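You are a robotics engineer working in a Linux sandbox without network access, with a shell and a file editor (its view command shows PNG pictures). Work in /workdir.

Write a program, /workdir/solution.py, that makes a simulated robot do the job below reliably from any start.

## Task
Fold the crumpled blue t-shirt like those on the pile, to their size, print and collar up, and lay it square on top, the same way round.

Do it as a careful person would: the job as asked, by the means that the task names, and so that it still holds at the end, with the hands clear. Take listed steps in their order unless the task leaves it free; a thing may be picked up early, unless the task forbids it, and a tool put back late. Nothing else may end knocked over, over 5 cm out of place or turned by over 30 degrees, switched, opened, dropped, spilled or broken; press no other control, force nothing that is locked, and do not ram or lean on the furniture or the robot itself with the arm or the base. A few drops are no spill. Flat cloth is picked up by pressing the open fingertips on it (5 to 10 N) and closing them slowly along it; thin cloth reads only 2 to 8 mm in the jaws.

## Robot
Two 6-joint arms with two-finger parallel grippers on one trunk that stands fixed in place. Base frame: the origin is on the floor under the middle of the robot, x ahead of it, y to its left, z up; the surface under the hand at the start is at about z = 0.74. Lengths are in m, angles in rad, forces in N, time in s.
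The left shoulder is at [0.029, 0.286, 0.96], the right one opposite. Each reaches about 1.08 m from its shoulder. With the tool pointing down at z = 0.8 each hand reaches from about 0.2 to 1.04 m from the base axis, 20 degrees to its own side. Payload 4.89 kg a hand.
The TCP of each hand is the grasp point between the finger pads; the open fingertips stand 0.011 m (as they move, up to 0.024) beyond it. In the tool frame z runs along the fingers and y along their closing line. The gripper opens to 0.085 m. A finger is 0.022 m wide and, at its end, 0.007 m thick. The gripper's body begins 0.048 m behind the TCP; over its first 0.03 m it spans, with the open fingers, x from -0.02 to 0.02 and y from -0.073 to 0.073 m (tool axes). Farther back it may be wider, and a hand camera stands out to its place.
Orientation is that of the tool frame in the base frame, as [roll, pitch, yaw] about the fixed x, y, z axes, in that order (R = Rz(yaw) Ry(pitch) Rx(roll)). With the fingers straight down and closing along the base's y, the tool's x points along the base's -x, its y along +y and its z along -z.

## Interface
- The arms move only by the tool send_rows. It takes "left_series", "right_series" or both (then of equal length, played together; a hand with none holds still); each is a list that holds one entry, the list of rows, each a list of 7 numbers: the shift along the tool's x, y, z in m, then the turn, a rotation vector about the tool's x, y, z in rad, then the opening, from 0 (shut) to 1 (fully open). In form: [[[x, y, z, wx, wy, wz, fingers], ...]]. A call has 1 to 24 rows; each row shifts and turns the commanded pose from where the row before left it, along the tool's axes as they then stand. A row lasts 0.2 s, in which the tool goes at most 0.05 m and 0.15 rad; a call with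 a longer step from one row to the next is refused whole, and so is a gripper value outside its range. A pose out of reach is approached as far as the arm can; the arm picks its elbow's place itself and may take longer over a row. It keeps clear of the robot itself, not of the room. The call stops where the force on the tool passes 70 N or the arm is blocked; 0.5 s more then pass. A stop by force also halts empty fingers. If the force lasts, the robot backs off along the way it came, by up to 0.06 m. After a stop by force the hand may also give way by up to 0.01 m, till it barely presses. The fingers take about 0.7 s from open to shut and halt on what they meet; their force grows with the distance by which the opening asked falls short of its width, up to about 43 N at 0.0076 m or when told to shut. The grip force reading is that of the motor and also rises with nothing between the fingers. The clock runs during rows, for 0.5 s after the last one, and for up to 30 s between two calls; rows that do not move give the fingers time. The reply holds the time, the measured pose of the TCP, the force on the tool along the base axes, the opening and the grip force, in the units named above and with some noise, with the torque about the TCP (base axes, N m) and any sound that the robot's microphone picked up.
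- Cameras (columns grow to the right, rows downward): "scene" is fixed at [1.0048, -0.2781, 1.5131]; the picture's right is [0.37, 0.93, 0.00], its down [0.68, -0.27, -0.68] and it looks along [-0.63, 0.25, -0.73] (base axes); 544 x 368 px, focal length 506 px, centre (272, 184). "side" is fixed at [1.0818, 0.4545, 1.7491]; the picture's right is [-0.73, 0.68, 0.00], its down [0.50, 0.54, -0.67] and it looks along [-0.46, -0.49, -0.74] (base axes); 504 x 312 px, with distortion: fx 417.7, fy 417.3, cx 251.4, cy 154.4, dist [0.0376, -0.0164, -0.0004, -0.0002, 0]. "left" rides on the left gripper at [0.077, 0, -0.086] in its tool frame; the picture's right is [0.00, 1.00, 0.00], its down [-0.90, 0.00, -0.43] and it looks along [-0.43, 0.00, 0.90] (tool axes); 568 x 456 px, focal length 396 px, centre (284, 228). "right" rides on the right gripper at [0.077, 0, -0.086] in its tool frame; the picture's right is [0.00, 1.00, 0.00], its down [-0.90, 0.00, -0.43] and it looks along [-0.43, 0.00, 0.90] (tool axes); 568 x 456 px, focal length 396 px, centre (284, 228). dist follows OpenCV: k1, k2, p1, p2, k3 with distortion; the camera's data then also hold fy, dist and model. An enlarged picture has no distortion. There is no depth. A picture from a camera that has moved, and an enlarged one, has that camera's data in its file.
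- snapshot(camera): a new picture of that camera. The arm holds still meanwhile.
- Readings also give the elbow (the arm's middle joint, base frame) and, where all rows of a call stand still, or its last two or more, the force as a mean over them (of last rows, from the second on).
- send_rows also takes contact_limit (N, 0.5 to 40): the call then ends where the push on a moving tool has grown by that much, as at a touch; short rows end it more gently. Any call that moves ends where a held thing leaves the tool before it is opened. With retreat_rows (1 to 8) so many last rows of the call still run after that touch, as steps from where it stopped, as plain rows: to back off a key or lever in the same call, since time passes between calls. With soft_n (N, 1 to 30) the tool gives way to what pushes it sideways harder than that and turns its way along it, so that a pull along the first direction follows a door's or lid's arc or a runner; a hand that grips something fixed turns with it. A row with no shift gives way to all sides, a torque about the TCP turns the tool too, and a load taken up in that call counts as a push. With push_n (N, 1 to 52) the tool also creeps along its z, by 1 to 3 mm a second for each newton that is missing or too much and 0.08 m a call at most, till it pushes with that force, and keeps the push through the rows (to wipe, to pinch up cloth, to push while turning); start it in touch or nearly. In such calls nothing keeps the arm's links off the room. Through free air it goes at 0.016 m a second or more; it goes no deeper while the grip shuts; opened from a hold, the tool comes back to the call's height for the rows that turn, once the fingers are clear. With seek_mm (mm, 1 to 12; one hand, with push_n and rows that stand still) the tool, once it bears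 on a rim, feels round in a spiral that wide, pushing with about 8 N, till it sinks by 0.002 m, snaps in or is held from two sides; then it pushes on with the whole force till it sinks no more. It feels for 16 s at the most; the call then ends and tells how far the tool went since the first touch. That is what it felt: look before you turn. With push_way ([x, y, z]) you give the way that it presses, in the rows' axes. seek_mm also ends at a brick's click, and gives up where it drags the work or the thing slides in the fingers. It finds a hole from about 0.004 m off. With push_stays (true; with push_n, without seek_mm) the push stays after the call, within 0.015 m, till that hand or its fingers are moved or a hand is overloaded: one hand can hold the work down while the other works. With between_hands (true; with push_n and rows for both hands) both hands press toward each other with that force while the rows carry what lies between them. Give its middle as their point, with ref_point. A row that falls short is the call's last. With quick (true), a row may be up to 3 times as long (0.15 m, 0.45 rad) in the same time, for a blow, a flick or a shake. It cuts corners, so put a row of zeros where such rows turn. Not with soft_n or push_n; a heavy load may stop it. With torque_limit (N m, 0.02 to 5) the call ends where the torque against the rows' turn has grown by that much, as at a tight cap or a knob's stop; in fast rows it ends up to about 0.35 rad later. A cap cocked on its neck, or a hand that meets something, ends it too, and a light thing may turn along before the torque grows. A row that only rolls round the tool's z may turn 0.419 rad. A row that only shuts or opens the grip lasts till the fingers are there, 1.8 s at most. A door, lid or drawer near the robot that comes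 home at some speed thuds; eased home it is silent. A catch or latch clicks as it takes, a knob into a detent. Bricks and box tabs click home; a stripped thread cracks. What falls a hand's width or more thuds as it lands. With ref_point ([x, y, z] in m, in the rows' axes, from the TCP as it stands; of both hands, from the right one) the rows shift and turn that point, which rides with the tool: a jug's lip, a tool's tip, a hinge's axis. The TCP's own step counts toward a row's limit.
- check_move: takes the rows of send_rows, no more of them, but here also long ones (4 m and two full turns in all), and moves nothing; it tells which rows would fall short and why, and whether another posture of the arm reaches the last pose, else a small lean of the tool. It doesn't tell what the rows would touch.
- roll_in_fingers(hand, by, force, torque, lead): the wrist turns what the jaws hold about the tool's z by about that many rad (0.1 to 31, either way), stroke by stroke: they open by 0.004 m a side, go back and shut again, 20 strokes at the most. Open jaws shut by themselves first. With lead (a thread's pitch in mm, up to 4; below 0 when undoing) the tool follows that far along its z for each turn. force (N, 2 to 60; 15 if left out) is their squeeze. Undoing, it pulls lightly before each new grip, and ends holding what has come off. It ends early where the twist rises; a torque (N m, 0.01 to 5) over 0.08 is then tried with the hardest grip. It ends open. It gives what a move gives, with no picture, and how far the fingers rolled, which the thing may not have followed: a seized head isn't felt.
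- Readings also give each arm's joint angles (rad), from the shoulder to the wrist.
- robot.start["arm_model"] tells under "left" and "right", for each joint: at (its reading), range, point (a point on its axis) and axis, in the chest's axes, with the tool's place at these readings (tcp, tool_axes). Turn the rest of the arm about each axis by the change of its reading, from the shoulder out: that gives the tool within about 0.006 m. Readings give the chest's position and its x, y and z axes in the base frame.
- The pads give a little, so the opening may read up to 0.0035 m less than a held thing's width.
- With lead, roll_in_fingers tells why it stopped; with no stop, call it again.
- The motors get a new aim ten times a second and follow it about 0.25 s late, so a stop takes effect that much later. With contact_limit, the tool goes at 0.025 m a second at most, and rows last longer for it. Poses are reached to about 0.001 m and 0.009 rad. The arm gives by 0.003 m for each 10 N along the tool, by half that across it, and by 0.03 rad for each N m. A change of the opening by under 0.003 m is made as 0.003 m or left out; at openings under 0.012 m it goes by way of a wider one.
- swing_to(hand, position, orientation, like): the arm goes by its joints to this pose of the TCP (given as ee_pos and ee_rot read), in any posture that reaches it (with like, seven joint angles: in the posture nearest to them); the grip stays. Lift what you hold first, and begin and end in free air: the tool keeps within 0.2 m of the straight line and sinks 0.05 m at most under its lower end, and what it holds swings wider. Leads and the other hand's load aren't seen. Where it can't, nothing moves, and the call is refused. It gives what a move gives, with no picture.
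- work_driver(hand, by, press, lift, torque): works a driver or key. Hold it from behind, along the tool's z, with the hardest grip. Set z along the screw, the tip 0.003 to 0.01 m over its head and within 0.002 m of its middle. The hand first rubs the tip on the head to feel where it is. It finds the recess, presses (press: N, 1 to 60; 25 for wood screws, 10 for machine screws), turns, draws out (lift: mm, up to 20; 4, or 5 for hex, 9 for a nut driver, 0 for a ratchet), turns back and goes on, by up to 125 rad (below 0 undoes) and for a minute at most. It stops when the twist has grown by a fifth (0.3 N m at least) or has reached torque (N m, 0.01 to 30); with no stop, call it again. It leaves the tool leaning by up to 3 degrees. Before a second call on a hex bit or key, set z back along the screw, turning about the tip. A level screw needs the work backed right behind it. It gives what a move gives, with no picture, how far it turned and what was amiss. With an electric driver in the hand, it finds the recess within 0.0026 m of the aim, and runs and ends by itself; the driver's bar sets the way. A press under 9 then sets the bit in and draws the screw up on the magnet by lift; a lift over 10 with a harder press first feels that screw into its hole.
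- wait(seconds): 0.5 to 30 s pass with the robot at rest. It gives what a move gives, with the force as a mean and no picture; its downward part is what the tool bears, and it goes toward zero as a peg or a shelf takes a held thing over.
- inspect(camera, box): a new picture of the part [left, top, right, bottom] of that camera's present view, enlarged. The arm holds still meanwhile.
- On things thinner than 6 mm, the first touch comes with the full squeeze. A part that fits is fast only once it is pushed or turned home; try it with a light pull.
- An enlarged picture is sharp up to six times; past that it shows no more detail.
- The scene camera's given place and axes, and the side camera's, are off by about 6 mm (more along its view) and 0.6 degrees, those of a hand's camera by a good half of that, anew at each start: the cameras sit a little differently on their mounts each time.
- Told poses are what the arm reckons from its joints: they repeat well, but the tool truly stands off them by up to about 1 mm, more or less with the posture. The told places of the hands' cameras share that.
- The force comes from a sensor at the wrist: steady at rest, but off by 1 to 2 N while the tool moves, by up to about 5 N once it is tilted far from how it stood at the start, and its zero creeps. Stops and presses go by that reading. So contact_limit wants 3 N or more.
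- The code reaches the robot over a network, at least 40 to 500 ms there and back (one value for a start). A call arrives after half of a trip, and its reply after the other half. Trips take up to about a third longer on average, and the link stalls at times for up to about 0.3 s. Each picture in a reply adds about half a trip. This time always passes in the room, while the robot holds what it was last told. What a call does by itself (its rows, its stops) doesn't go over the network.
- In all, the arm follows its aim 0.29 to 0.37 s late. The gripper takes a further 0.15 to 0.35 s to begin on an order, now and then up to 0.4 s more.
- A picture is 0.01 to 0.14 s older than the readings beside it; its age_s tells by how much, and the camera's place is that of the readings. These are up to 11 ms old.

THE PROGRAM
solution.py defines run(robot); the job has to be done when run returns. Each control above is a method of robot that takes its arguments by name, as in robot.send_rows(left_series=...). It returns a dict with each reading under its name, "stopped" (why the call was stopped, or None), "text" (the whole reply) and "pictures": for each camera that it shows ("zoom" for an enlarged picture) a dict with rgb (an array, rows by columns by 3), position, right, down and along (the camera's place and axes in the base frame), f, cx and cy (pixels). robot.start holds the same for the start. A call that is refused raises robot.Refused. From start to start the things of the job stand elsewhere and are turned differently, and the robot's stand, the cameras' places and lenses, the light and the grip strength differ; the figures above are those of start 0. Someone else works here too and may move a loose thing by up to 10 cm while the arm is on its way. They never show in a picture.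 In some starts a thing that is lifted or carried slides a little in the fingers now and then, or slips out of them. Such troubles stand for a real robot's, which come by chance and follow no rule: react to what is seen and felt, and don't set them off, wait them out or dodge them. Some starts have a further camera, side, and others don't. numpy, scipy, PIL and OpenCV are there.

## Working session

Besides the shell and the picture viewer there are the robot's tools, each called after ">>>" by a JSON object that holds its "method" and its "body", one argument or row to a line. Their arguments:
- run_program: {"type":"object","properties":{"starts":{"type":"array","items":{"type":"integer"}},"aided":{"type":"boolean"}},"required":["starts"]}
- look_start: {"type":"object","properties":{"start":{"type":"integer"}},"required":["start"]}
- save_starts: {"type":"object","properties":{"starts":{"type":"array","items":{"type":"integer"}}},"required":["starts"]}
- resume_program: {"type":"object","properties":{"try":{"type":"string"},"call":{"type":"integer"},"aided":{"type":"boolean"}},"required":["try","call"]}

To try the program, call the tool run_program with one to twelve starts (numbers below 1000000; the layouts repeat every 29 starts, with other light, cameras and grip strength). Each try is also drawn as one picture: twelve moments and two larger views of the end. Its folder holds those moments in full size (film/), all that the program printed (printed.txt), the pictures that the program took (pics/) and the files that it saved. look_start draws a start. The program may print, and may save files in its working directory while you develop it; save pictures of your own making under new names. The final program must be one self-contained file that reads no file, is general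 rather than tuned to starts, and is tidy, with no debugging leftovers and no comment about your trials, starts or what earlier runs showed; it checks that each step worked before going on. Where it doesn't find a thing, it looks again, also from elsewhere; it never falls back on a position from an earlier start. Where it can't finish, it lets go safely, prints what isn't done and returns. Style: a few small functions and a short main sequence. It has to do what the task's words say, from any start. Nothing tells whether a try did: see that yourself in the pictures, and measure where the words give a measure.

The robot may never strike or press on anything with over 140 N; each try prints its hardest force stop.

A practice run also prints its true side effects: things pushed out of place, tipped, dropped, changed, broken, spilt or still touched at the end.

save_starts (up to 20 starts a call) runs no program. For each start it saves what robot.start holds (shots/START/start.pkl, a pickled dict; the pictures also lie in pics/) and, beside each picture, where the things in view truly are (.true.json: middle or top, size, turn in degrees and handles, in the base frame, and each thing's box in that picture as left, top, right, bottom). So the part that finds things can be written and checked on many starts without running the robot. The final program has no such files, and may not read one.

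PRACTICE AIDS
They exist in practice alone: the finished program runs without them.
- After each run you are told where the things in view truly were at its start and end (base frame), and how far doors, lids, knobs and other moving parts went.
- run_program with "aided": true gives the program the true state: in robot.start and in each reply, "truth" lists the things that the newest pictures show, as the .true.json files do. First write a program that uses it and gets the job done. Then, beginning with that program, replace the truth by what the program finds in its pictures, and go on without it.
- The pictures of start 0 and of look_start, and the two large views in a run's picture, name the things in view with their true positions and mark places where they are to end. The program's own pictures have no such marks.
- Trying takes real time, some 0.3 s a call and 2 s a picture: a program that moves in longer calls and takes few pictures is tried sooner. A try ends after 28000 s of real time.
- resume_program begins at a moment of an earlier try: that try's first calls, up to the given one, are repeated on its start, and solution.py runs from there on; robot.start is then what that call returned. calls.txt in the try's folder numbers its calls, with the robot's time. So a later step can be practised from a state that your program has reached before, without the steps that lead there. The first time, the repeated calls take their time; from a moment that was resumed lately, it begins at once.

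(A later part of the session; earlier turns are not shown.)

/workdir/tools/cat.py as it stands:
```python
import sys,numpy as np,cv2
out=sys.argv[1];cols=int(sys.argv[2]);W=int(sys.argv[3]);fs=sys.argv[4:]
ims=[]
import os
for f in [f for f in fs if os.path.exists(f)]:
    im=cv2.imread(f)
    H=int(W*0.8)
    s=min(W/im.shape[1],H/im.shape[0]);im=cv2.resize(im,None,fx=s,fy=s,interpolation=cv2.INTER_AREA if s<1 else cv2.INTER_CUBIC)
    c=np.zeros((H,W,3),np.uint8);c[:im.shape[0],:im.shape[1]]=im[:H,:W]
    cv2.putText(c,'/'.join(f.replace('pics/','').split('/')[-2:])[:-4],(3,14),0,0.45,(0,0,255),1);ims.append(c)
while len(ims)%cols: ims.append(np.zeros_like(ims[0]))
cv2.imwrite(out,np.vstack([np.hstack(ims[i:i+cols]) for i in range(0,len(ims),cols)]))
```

View /workdir/view/a.png

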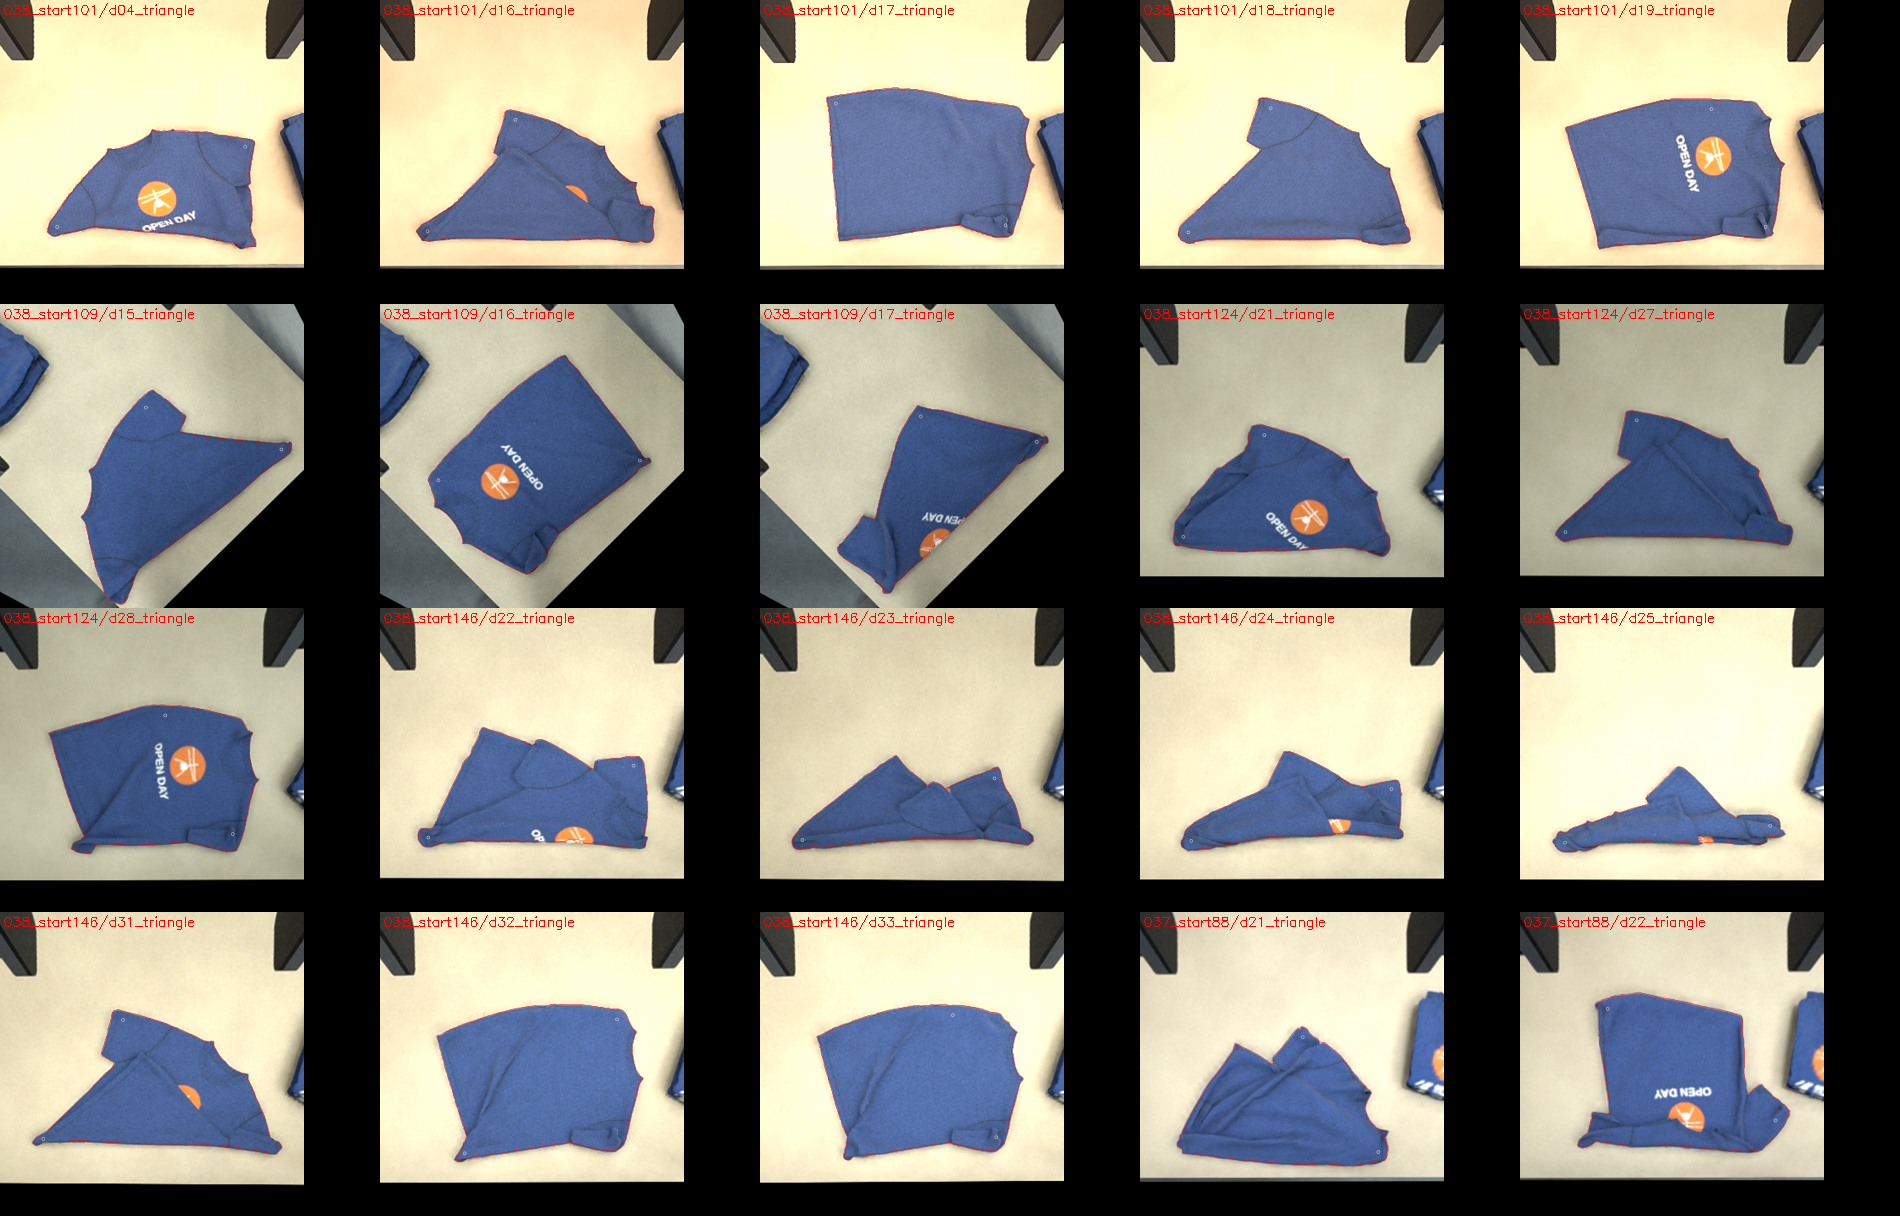

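```bash
cd /workdir; ls runs/038_start102 runs/038_start138 runs/038_start124 runs/038_start146 | grep -v '^$' | tr '\n' ' '; python tools/cat.py view/a.png 5 380 runs/038_start102/d1[1-9]*.png runs/038_start138/d1[1-9]*.png runs/038_start124/d1[789]*.png runs/038_start124/d20*.png runs/038_start146/d1[89]*.png runs/038_start146/d2[01]*.png; grep -n "push_n': 6" -A1 runs/03*/log.txt | cut -c1-260
```

```text
runs/038_start102: calls.txt d01_pile.png d02_heap.png d03_tail.png d04_triangle.png d05_hem.png d06_flat.png d07_side.png d08_side.png d09_side.png d10_side.png d11_strip.png d12_strip.png d13_pile.png d14_packet.png d15_pile.png d16_heap.png d17_pile.png d18_heap.png film film.png log.txt pics printed.txt solution.py runs/038_start124: calls.txt d01_pile.png d02_heap.png d03_tail.png d04_triangle.png d05_hem.png d06_flat.png d07_side.png d08_side.png d09_side.png d10_side.png d11_strip.png d12_pile.png d13_packet.png d14_pile.png d15_packet.png d16_final.png d17_final.png d18_heap.png d19_tail.png d20_tail.png d21_triangle.png d22_triangle.png d23_pile.png d24_heap.png d25_tail.png d26_tail.png d27_triangle.png d28_triangle.png d29_final.png d30_final.png film film.png log.txt pics printed.txt solution.py runs/038_start138: calls.txt d01_pile.png d02_heap.png d03_tail.png d04_hem.png d05_flat.png d06_side.png d07_side.png d08_side.png d09_side.png d10_strip.png d11_pile.png d12_packet.png d13_pile.png d14_heap.png d15_pile.png d16_heap.png d17_heap.png d18_heap.png d19_final.png film film.png log.txt pics printed.txt solution.py runs/038_start146: calls.txt d01_pile.png d02_heap.png d03_tail.png d04_triangle.png d05_triangle.png d06_hem.png d07_flat.png d08_side.png d09_side.png d10_side.png d11_side.png d12_strip.png d13_pile.png d14_packet.png d15_pile.png d16_packet.png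 d17_final.png d18_final.png d19_heap.png d20_tail.png d21_tail.png d22_triangle.png d23_triangle.png d24_triangle.png d25_triangle.png d26_triangle.png d27_pile.png d28_heap.png d29_tail.png d30_tail.png d31_triangle.png d32_triangle.png d33_triangle.png d34_triangle.png d35_final.png film film.png log.txt pics printed.txt solution.py runs/035_start64/log.txt:211:#130 t=310.7 real=15/1342 send_rows [7] {'push_n': 6}  R [0.8289, -0.3802, 0.8237] F[-1.2, -0.2, 0.5] gap 0.0 25.4
runs/035_start64/log.txt-212->> SETBACK the shirt was not found
--
runs/036_start65/log.txt:213:#129 t=292.2 real=68/1661 send_rows [12] {'push_n': 6}  R [0.6873, -0.3537, 0.8096] F[-0.9, -0.9, 5.1] gap 0.0036 23.6
runs/036_start65/log.txt-214-#130 t=294.7 real=25/1685 send_rows [9]   R [0.6845, -0.2956, 1.1618] F[0.4, -0.6, -1.4] gap 0.0036 23.4
--
runs/036_start69/log.txt:220:#133 t=320.9 real=72/1817 send_rows [12] {'push_n': 6}  R [0.658, -0.3484, 0.8116] F[-0.1, -0.8, 5.7] gap 0.007 20.9
runs/036_start69/log.txt-221-#134 t=323.9 real=25/1842 send_rows [9]   R [0.6602, -0.2853, 1.1624] F[-0.7, 0.3, -1.0] gap 0.007 20.6
--
runs/036_start71/log.txt:196:#119 t=275.8 real=76/1572 send_rows [12] {'push_n': 6}  R [0.5449, -0.4218, 0.8124] F[-1.3, -0.4, 6.9] gap 0.0072 25.7
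runs/036_start71/log.txt-197-#120 t=278.4 real=31/1603 send_rows [9]   R [0.5535, -0.3508, 1.1619] F[0.4, -0.4, -1.9] gap 0.0072 24.7
--
runs/037_start88/log.txt:231:#141 t=351.7 real=54/1736 send_rows [12] {'push_n': 6}  R [0.8017, -0.2422, 0.8118] F[-0.5, -2.7, 6.0] gap 0.0067 21.1
runs/037_start88/log.txt-232-#142 t=354.4 real=14/1750 send_rows [9]   R [0.7989, -0.1834, 1.161] F[0.3, -0.9, -1.1] gap 0.0067 20.7
--
runs/038_start124/log.txt:243:#151 t=345.7 real=68/1770 send_rows [12] {'push_n': 6}  R [0.7796, -0.406, 0.815] F[1.4, 2.2, 5.6] gap 0.0083 25.8
runs/038_start124/log.txt-244-#152 t=348.2 real=24/1795 send_rows [9]   R [0.7836, -0.3468, 1.1608] F[-0.1, 0.4, -1.4] gap 0.0079 26.1
--
runs/038_start146/log.txt:268:#166 t=374.2 real=42/1855 send_rows [12] {'push_n': 6}  R [0.7839, -0.4162, 0.811] F[0.0, -2.3, 6.0] gap 0.0076 16.8
runs/038_start146/log.txt-269-#167 t=376.7 real=20/1876 send_rows [9]   R [0.7862, -0.3562, 1.161] F[0.8, -0.9, -1.0] gap 0.0072 15.9
```

View /workdir/view/a.png

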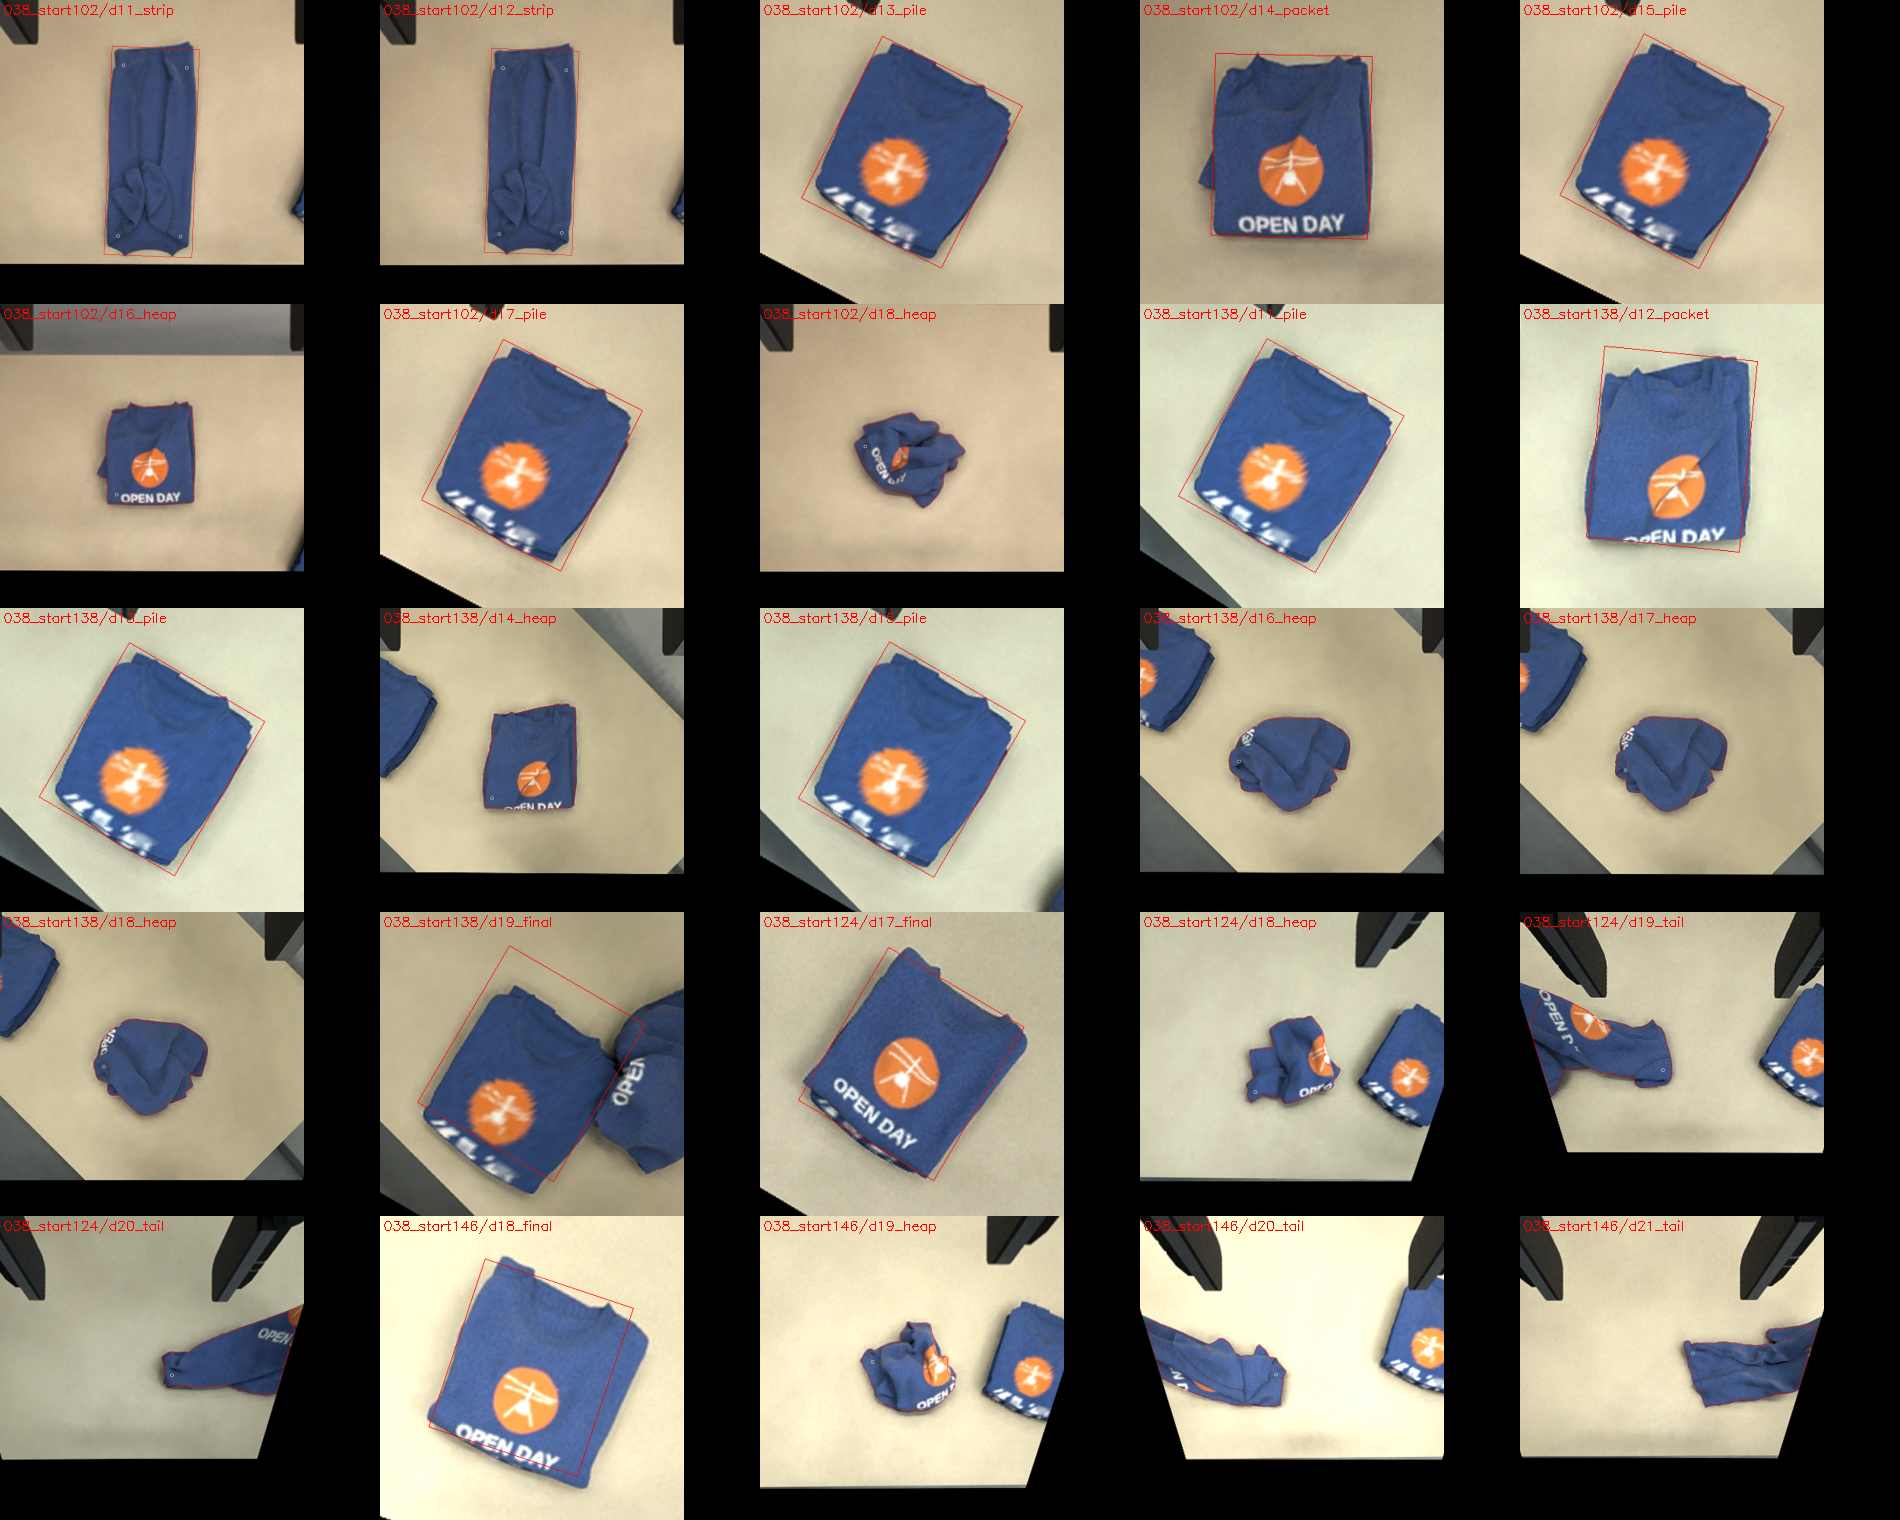

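```bash
cd /workdir; cat tools/t16.py; python tools/t16.py 2>&1 | tail -40; cat tools/t18.py; cat tools/dev.py
```

```text
import sys,glob,cv2,numpy as np
def prof(f):
    im=cv2.imread(f).astype(float)+4
    red=(im[...,2]>250)&(im[...,1]<10)
    im=cv2.inpaint(np.clip(im,0,255).astype(np.uint8),red.astype(np.uint8),1,cv2.INPAINT_TELEA).astype(float)
    w=np.log(im[...,2]/im[...,0]);w-=np.median(w[:12])
    m=((w<-0.5)&(im[...,0]>45)).astype(np.uint8)
    c=max(cv2.findContours(m,cv2.RETR_EXTERNAL,cv2.CHAIN_APPROX_NONE)[0],key=cv2.contourArea)
    m=cv2.drawContours(m*0,[c],0,1,-1)
    pts=np.argwhere(cv2.Canny(red.astype(np.uint8)*255,1,2)>0)[:,::-1].astype(np.float32)
    ctr,_,a=cv2.minAreaRect(pts);a=(a+45)%90-45
    m=cv2.warpAffine(m*255,cv2.getRotationMatrix2D(ctr,a,1),m.shape[::-1])>127
    out=[]
    for k in range(4):
        r=np.rot90(m,k);cols=np.where(r.sum(0)>60)[0];e=r[:,cols].argmax(0)
        out.append((int(np.percentile(e,50)-e.min()),int(np.percentile(e,25)-e.min())))
    return out
for d in sorted(sum((glob.glob(f'runs/{b}_*') for b in sys.argv[1:]),[])):
    F=sorted(glob.glob(d+'/d*_final.png'));P=sorted(glob.glob(d+'/d*_packet.png'))
    if F: print(d,'packet',prof(P[-1]),'final',prof(F[-1]))
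import glob,re,sys,numpy as np
for d in sorted(sum((glob.glob(f'runs/{b}_*') for b in sys.argv[1:]),[]),key=lambda d:(int(d.split('start')[1])%29,d)):
    L=open(d+'/log.txt').read().split('\n');s=int(d.split('start')[1])
    for i,l in enumerate(L):
        if l.startswith('>> flat at'):
            a,b=[np.array(eval(x)) for x in re.findall(r'\[.*?\]',l)];v=(a-b)/np.linalg.norm(a-b);u=np.array([v[1],-v[0]]);o=(a+b)/2-0.23*u
            out=[];last=None;first=True
            for m in L[i+1:]:
                if m.startswith('#') and 'push_n' in m: last=m
                if m.startswith('>> gaps') and first:
                    p=np.array(eval(re.search(r'[LR] (\[.*?\])',last).group(1)));out.append('pick %.3f gap %s'%((p[:2]-o)@v,m.split()[2]));first=False
                if m.startswith('>> hem out'): out.append('OUT %.3f'%float(m.split()[3]))
                if m.startswith('>> catch'): out.append('catch '+m.split()[2])
                if m.startswith('>> hem out'): first=None
                elif first is None and (m.startswith('>> gaps') or m.startswith('>> catch')): first=True
                if m.startswith('>> strip'): out.append('| '+' '.join(m.split()[3:5]));break
                if 'SETBACK' in m: break
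            print('L%02d %s'%(s%29,d[5:]),o.round(2),' '.join(out))
import time as _time, pickle as _pickle
class Spy:
    """development wrapper: logs every call (and the truth when aided) to log.txt"""
    def __init__(s, robot):
        s._r=robot; s.start=robot.start; s.Refused=robot.Refused; s.f=open('log.txt','a'); s.n=0; s.truth=None; s.t0=_time.time()
        s._truth(robot.start)
        p=np.r_[robot.start['left_ee_pos'],robot.start['right_ee_pos']]; DEV['layout']=int(round(p.sum()*1e4)); VAR.update(VARS[DEV['layout']%len(VARS)] if VARS else {}); s.log('>> layout',DEV['layout'],VAR)
    def _truth(s,r):
        for th in r.get('truth') or []:
            if th['name']=='blue t-shirt':
                s.truth=th; s.log('      truth own',th['own_corners'],'neck',th['neck'],'open',th['lies_open'],'top',th['top_z'],{k:v for k,v in th.items() if k not in('name','centre','corners','top_z','own_corners','lies_open','neck','box')})
    def log(s,*a): print(*a,file=s.f,flush=True)
    def __getattr__(s,name):
        fn=getattr(s._r,name)
        def call(**kw):
            t=_time.time(); r=fn(**kw); s.n+=1
            opt={k:v for k,v in kw.items() if not k.endswith('series')}
            hs=[h for h in('left','right') if h+'_series' in kw or kw.get('hand')==h]
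            txt=' | '.join(f"{h[0].upper()} {r[h+'_ee_pos']} F{r[h+'_contact_force']} gap {r[h+'_finger_gap']} {r[h+'_grip_force']}" for h in hs if h+'_ee_pos' in r)
            n=[len(kw[h+'_series'][0]) for h in hs if h+'_series' in kw]
            s.log(f"#{s.n} t={r.get('t')} real={_time.time()-t:.0f}/{_time.time()-s.t0:.0f} {name} {n[:1] or ''} {opt or ''} {'STOP:'+str(r['stopped']) if r.get('stopped') else ''} {txt}")
            extra=[l for l in r.get('text','').split('\n') if l and not l.startswith(('t:','left_','right_','chest','left joints','right joints'))]
            if extra: s.log('      note',' / '.join(extra)[:400])
            s._truth(r)
            return r
        return call
DEV={'n':0,'log':None}
def note(*a):
    with open('log.txt','a') as f: print('>>',*[np.round(x,3).tolist() if isinstance(x,(float,np.floating,np.ndarray,tuple,list)) else x for x in a],file=f)
def show(name,mid,lines=(),points=(),half=0.36):
    im=np.clip(DEV['ortho']*1.3,0,255).astype(np.uint8);k=1 if half>0.4 else 2
    im=cv2.resize(im,None,fx=k,fy=k,interpolation=cv2.INTER_CUBIC)
    px=lambda p:np.round(((np.asarray(p)-GRID[0,0])/CELL+0.5)*k-0.5).astype(np.int32)[...,::-1]
    for l,c in zip(lines,[(255,0,0),(0,200,0),(255,255,0),(255,0,255)]*3): cv2.polylines(im,[np.ascontiguousarray(px(l))],True,c,1)
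    for p in points: cv2.circle(im,tuple(int(v) for v in px(p)),4,(255,255,255),1)
    c,r=px(mid);h=int(half/CELL*k);im=np.pad(im,((h,h),(h,h),(0,0)))[r:r+2*h,c:c+2*h][::-1,::-1]
    DEV['n']+=1;cv2.imwrite('d%02d_%s.png'%(DEV['n'],name),im[:,:,::-1])
def corners_of(F,l,w): return F.at(np.array([1,1,-1,-1])*l/2,np.array([1,-1,-1,1])*w/2)
LAYOUT={0: [0.534, 0.173, 1.08, 0.696, -0.342, 1.041], 1: [0.587, 0.318, 1.092, 0.612, -0.133, 1.034], 2: [0.576, 0.308, 1.057, 0.555, -0.078, 1.005], 3: [0.44, 0.527, 1.061, 0.56, 0.022, 1.068], 4: [0.534, 0.172, 1.031, 0.675, -0.343, 1.071], 5: [0.618, 0.276, 1.106, 0.587, -0.2, 1.0], 6: [0.588, 0.188, 1.033, 0.689, -0.314, 1.04], 7: [0.577, 0.281, 1.003, 0.546, -0.297, 1.006], 8: [0.647, 0.321, 1.061, 0.523, -0.201, 1.074], 9: [0.544, 0.135, 1.008, 0.508, -0.36, 1.052], 10: [0.559, 0.487, 1.054, 0.558, -0.052, 1.008], 11: [0.534, 0.173, 1.005, 0.592, -0.275, 1.01], 12: [0.59, 0.414, 1.077, 0.578, -0.192, 1.085], 13: [0.524, 0.199, 1.032, 0.507, -0.24, 1.076], 14: [0.434, 0.565, 1.093, 0.618, -0.018, 1.008], 15: [0.674, 0.44, 1.082, 0.547, -0.124, 1.074], 16: [0.606, 0.18, 1.026, 0.603, -0.346, 1.094], 17: [0.554, 0.084, 1.036, 0.527, -0.497, 1.018], 18: [0.533, 0.171, 1.091, 0.62, -0.264, 1.088], 19: [0.557, 0.06, 1.037, 0.418, -0.499, 1.081], 20: [0.539, 0.153, 1.005, 0.552, -0.217, 1.031], 21: [0.55, 0.109, 1.081, 0.54, -0.298, 1.102], 22: [0.515, 0.359, 1.027, 0.55, -0.105, 1.074], 23: [0.573, 0.184, 1.009, 0.602, -0.41, 1.022], 24: [0.648, 0.263, 1.046, 0.537, -0.284, 1.072], 25: [0.538, 0.156, 1.076, 0.675, -0.242, 1.027], 26: [0.568, 0.257, 1.009, 0.562, -0.237, 1.042], 27: [0.56, 0.003, 1.061, 0.51, -0.571, 1.057], 28: [0.534, 0.389, 1.054, 0.55, -0.108, 1.035]}
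VAR={};VARS={}
def snap(arms,hands):
    if VAR.get('snap'):
        for h in hands: arms.robot.snapshot(camera=h)
def cams(arms):
    if VAR.get('snap'):
        for c in ('scene','side'):
            if c in arms.robot.start['pictures']: arms.robot.snapshot(camera=c)
```

```bash
cd /workdir; python tools/cat.py view/a.png 5 380 runs/038_start101/d0[789]_side.png runs/038_start101/d10_side.png runs/038_start101/d11_strip.png runs/038_start117/d0[789]_side.png runs/038_start117/d10_side.png runs/038_start117/d11_strip.png runs/038_start146/d0[89]_side.png runs/038_start146/d1[01]_side.png runs/038_start146/d12_strip.png  runs/038_start92/d0[789]_side.png runs/038_start92/d10_side.png runs/038_start92/d11_strip.png
```

```text
(no output)
```

View /workdir/view/a.png

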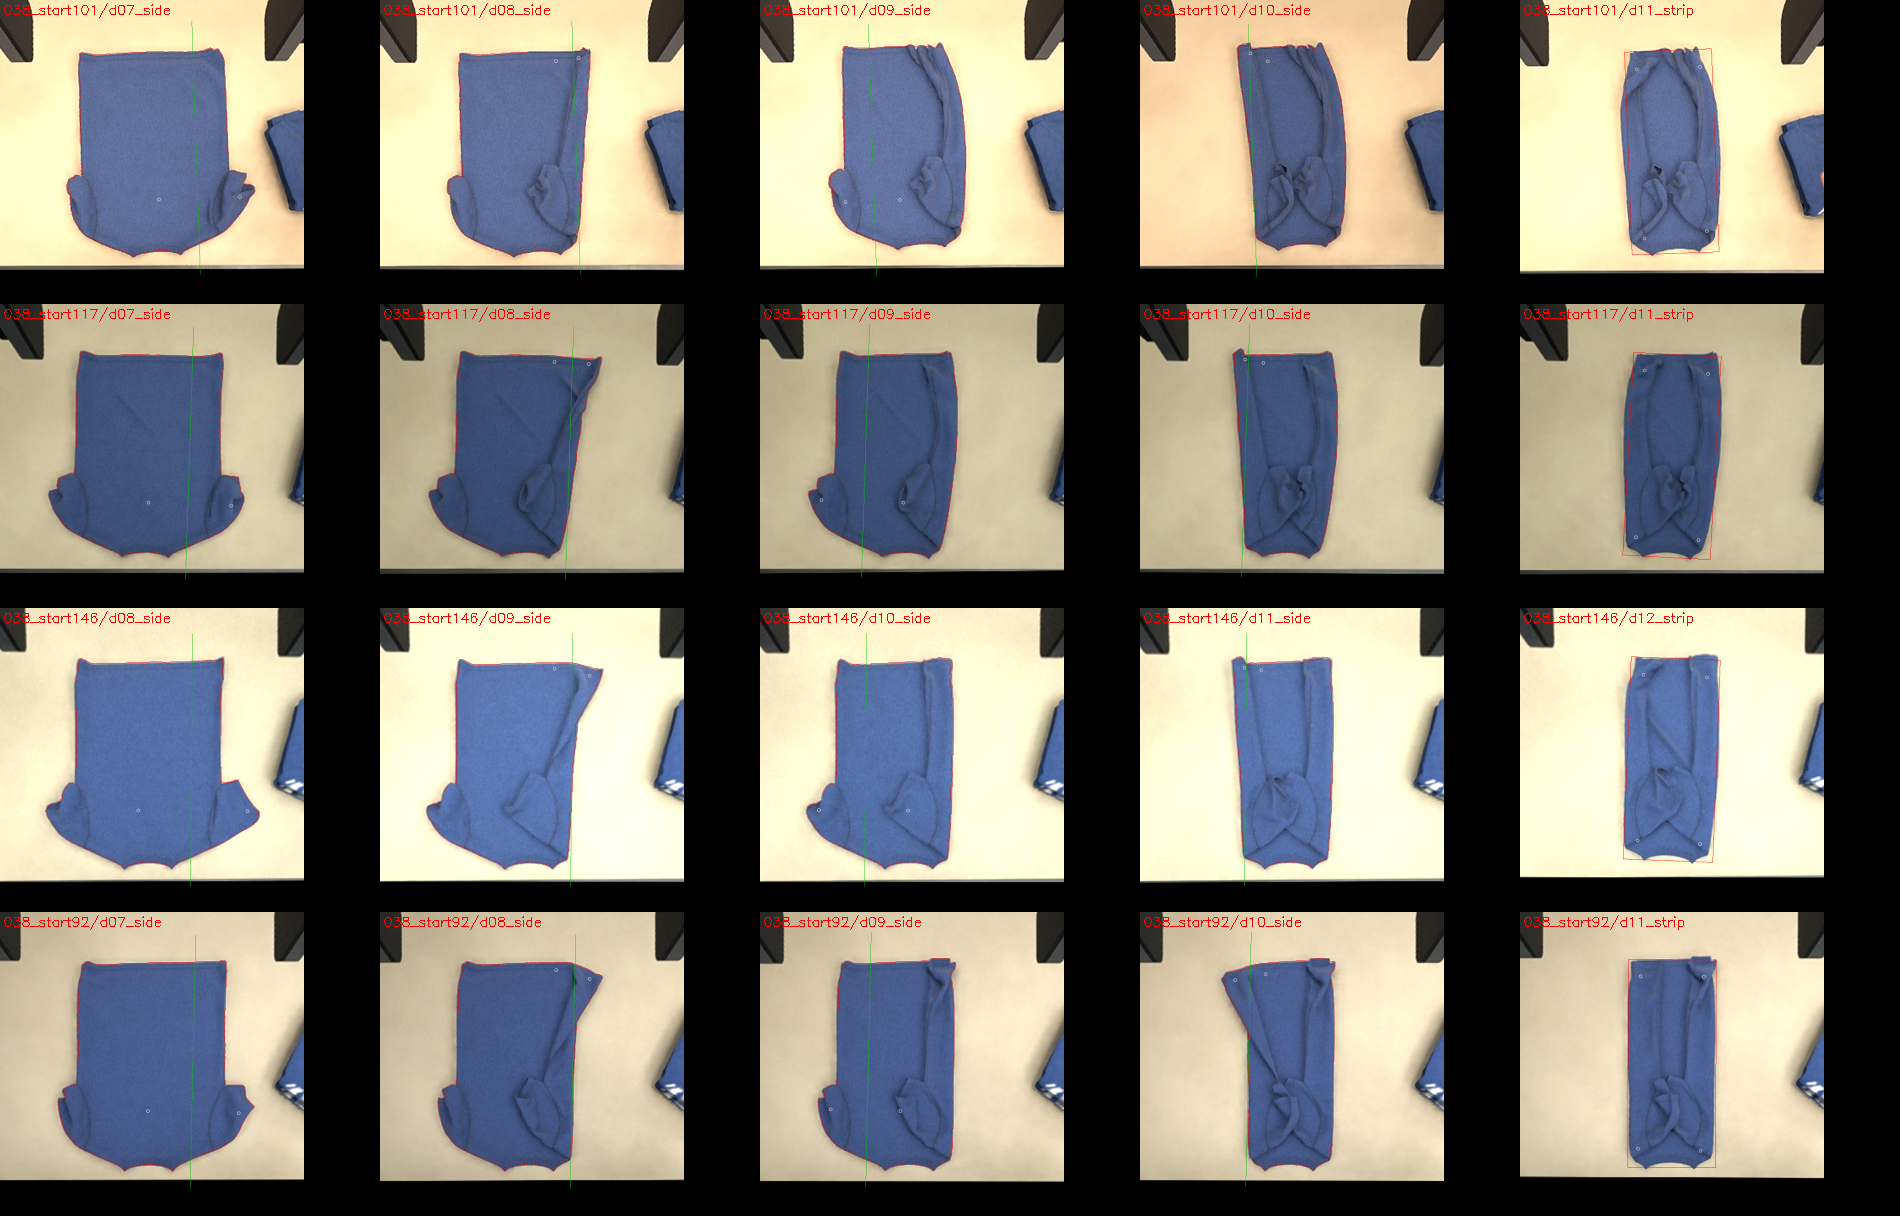

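```bash
cd /workdir; cat src/r2.py; cat tools/build.py; sed -n '100,112p' runs/038_start146/calls.txt | cut -c1-200; grep -n "flat at\|>> aim\|hem out" runs/038_start146/log.txt runs/038_start117/log.txt runs/038_start101/log.txt runs/038_start138/log.txt; grep -n "^#9[0-9] \|^#10[0-9] \|^#11[0-3] " runs/038_start146/log.txt | cut -c1-230
```

```text
VAR.update(snap=1,tilt=0.22,dz=1)
def run(robot):
    arms,desk=resumed(robot,24,(0.6,0.12),(-0.005,-0.004))
    pile=desk.pile._replace(frame=Frame((0.596,-0.322),np.array([1.,-0.03])))
    hand='right'; xy=np.array([0.71,0.12])
    view = see(picture_of(arms, hand, xy, 1.12), TABLE + 0.012)
    patches = outlines(view.cloth & desk.top & ~covered(pile, 0.012))
    packet, length, width = box(patches[0], desk.site.u)
    span=width-0.044
    picks = {h: rim(patches[0], packet.at(0, SIDE[h] * span / 2), -packet.u, 0.032) for h in HANDS}
    pinch(arms, desk, picks, 0.05, 0.22)
    def two(F,a,z,t=0): return {h:x._replace(tilt=-SIDE[h]*t) for h,x in abreast(F,a,span,z,True).items()}
    P=pile.frame;T=pile.top
    arms.move(two(packet,-0.07,TABLE+0.12),two(packet,0.0,T+length+0.02),two(P,0.02,T+length+0.02,0.2),speed=0.16,rest=2); cams(arms)
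    place0=arms.place
    arms.place=lambda h: place0(h)._replace(tilt=-SIDE[h]*0.2,yaw=-SIDE[h]*np.pi/2)
    arms.move(two(P,0.0,T+length-0.03,0.2),two(P,-0.07,T+length-0.08,0.2),two(P,-0.15,T+0.07,0.2),two(P,-0.19,T+0.015,0.2),speed=0.12); cams(arms)
    arms.move(two(P,-0.14,T+0.015,0.2),speed=0.08); cams(arms)
    arms.move(two(P,-0.088,T+0.02,0.2),speed=0.08); cams(arms)
    arms.grip(HANDS, 0.022)
    arms.move(two(P,-0.15,T+0.04,0.2),speed=0.08); cams(arms)
    arms.move(two(P,-0.15,T+0.14,0),speed=0.15)
    arms.place=place0
    view = see(picture_of(arms, hand, pile.frame.origin, 1.2, pile.frame.yaw), pile.top + 0.015)
    show('final', pile.frame.origin, [corners_of(*pile[:3])], [], half=0.2)
import sys,re
src=open('/workdir/src/main.py').read()
if 'final' in sys.argv:
    src=''.join(l for l in src.splitlines(True) if '#dev' not in l)
else:
    src+='\n'+open('/workdir/tools/dev.py').read()
    for f in sys.argv[1:]: src+='\n'+open(f).read()
open('/workdir/solution.py','w').write(src)
compile(src,'solution.py','exec')
100 208.6 s send_rows
101 210.6 s send_rows
102 214.7 s send_rows
103 215.9 s send_rows
104 217.2 s send_rows
105 221.5 s send_rows
106 221.6 s snapshot
107 226.7 s send_rows
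108 239.7 s send_rows
109 242.1 s send_rows
110 243.4 s send_rows
111 244.6 s send_rows
112 250.0 s send_rows
runs/038_start146/log.txt:134:>> aim 0.006 0.004
runs/038_start146/log.txt:140:>> flat at [1.021, 0.179] [1.019, -0.165]
runs/038_start146/log.txt:153:>> hem out 0.07
runs/038_start146/log.txt:172:>> hem out 0.032
runs/038_start117/log.txt:111:>> aim -0.003 -0.005
runs/038_start117/log.txt:117:>> flat at [1.025, 0.175] [1.014, -0.169]
runs/038_start117/log.txt:130:>> hem out 0.066
runs/038_start117/log.txt:149:>> hem out 0.035
runs/038_start117/log.txt:282:>> aim 0.002 -0.001
runs/038_start117/log.txt:288:>> flat at [1.022, 0.173] [1.009, -0.171]
runs/038_start117/log.txt:301:>> hem out 0.066
runs/038_start117/log.txt:320:>> hem out 0.066
runs/038_start101/log.txt:109:>> aim 0.001 0.002
runs/038_start101/log.txt:115:>> flat at [0.911, 0.274] [0.923, -0.07]
runs/038_start101/log.txt:128:>> hem out 0.041
runs/038_start101/log.txt:147:>> hem out 0.025
runs/038_start138/log.txt:90:>> aim 0.003 0.004
runs/038_start138/log.txt:96:>> flat at [0.902, -0.042] [0.86, -0.383]
runs/038_start138/log.txt:109:>> hem out 0.049
runs/038_start138/log.txt:128:>> hem out 0.087
149:#90 t=186.4 real=7/987 send_rows [3]   R [0.6709, 0.0718, 0.7876] F[0.8, -0.4, 0.1] gap 0.0284 0.1
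150:#91 t=189.6 real=5/992 send_rows [13]   L [0.4504, 0.5631, 1.0743] F[0.1, -0.3, 0.0] gap 0.0284 0.0 | R [0.6113, -0.0194, 1.2938] F[0.3, -0.7, -0.1] gap 0.085 0.2
151:#92 t=None real=1/993 snapshot  {'camera': 'right'}  
154:#93 t=194.2 real=6/1000 send_rows [17]   L [0.4503, 0.4231, 1.0742] F[0.0, 0.1, 0.1] gap 0.0284 0.1 | R [0.9888, -0.157, 0.7735] F[0.9, -0.8, 1.0] gap 0.0421 0.1
155:#94 t=196.3 real=12/1011 send_rows [7] {'push_n': 7}  R [0.985, -0.1364, 0.7677] F[0.7, -1.8, 4.0] gap 0.0025 26.8
157:#95 t=198.7 real=17/1028 send_rows [9]   R [0.9961, -0.0567, 0.7781] F[0.6, -1.7, 1.0] gap 0.0025 26.9
158:#96 t=200.1 real=11/1039 send_rows [1]   R [0.9961, -0.0572, 0.7785] F[0.7, -1.1, 1.1] gap 0.0284 0.0
159:#97 t=201.3 real=10/1049 send_rows [3]   R [0.9952, -0.0189, 0.7842] F[0.4, -1.9, 1.9] gap 0.0284 0.1
160:#98 t=205.2 real=8/1057 send_rows [16]   L [0.4501, 0.5625, 1.0732] F[0.0, 0.2, -0.2] gap 0.0284 0.1 | R [0.6116, -0.0162, 1.2936] F[0.3, -1.1, -0.6] gap 0.0853 0.1
161:#99 t=None real=1/1058 snapshot  {'camera': 'right'}  
163:#100 t=208.6 real=6/1064 send_rows [13]   L [0.6706, 0.242, 0.7708] F[-0.1, -0.2, 0.5] gap 0.0425 0.1 | R [0.4486, -0.3491, 1.0737] F[0.6, -0.4, 0.3] gap 0.0853 0.0
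164:#101 t=210.6 real=15/1079 send_rows [7] {'push_n': 7}  L [0.6713, 0.222, 0.7664] F[-0.9, 2.2, 9.6] gap 0.0025 26.9
166:#102 t=214.7 real=29/1108 send_rows [17]   L [0.6687, 0.0096, 0.7836] F[0.4, 0.2, 0.7] gap 0.0025 26.7
167:#103 t=215.9 real=9/1117 send_rows [1]   L [0.6687, 0.0096, 0.7836] F[0.0, 0.0, 0.7] gap 0.0284 0.0
168:#104 t=217.2 real=9/1126 send_rows [3]   L [0.6684, -0.0306, 0.7896] F[0.2, 0.0, -0.3] gap 0.0284 0.0
169:#105 t=221.5 real=9/1135 send_rows [18]   L [0.4506, 0.5627, 1.073] F[0.0, -0.5, -0.4] gap 0.0284 0.0 | R [0.6117, -0.0168, 1.2935] F[0.5, -0.8, -0.2] gap 0.0853 0.0
170:#106 t=None real=1/1136 snapshot  {'camera': 'right'}  
173:#107 t=226.7 real=6/1142 send_rows [21]   L [1.008, 0.1318, 0.7704] F[-0.4, 0.2, -0.1] gap 0.0695 0.1 | R [0.4484, -0.4524, 1.0729] F[-0.3, -0.5, -0.2] gap 0.0853 0.0
174:#108 t=239.7 real=96/1239 send_rows [7]   L [1.0078, 0.132, 0.7705] F[-0.4, -0.1, -0.1] gap 0.0047 5.7
176:#109 t=242.1 real=19/1258 send_rows [9]   L [0.994, 0.0759, 0.78] F[0.6, -0.5, -0.7] gap 0.0047 5.9
177:#110 t=243.4 real=8/1266 send_rows [1]   L [0.9938, 0.0759, 0.7804] F[0.5, -0.4, -0.7] gap 0.0277 0.2
178:#111 t=244.6 real=8/1274 send_rows [3]   L [0.9928, 0.037, 0.7858] F[0.0, 0.3, -1.0] gap 0.0277 0.0
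179:#112 t=250.0 real=14/1288 send_rows [22]   L [0.4498, 0.5619, 1.0745] F[0.3, -0.4, 0.0] gap 0.0277 0.1 | R [0.6146, -0.0177, 1.2936] F[0.3, -0.8, 0.3] gap 0.0853 0.1
180:#113 t=None real=1/1289 snapshot  {'camera': 'right'}  
```

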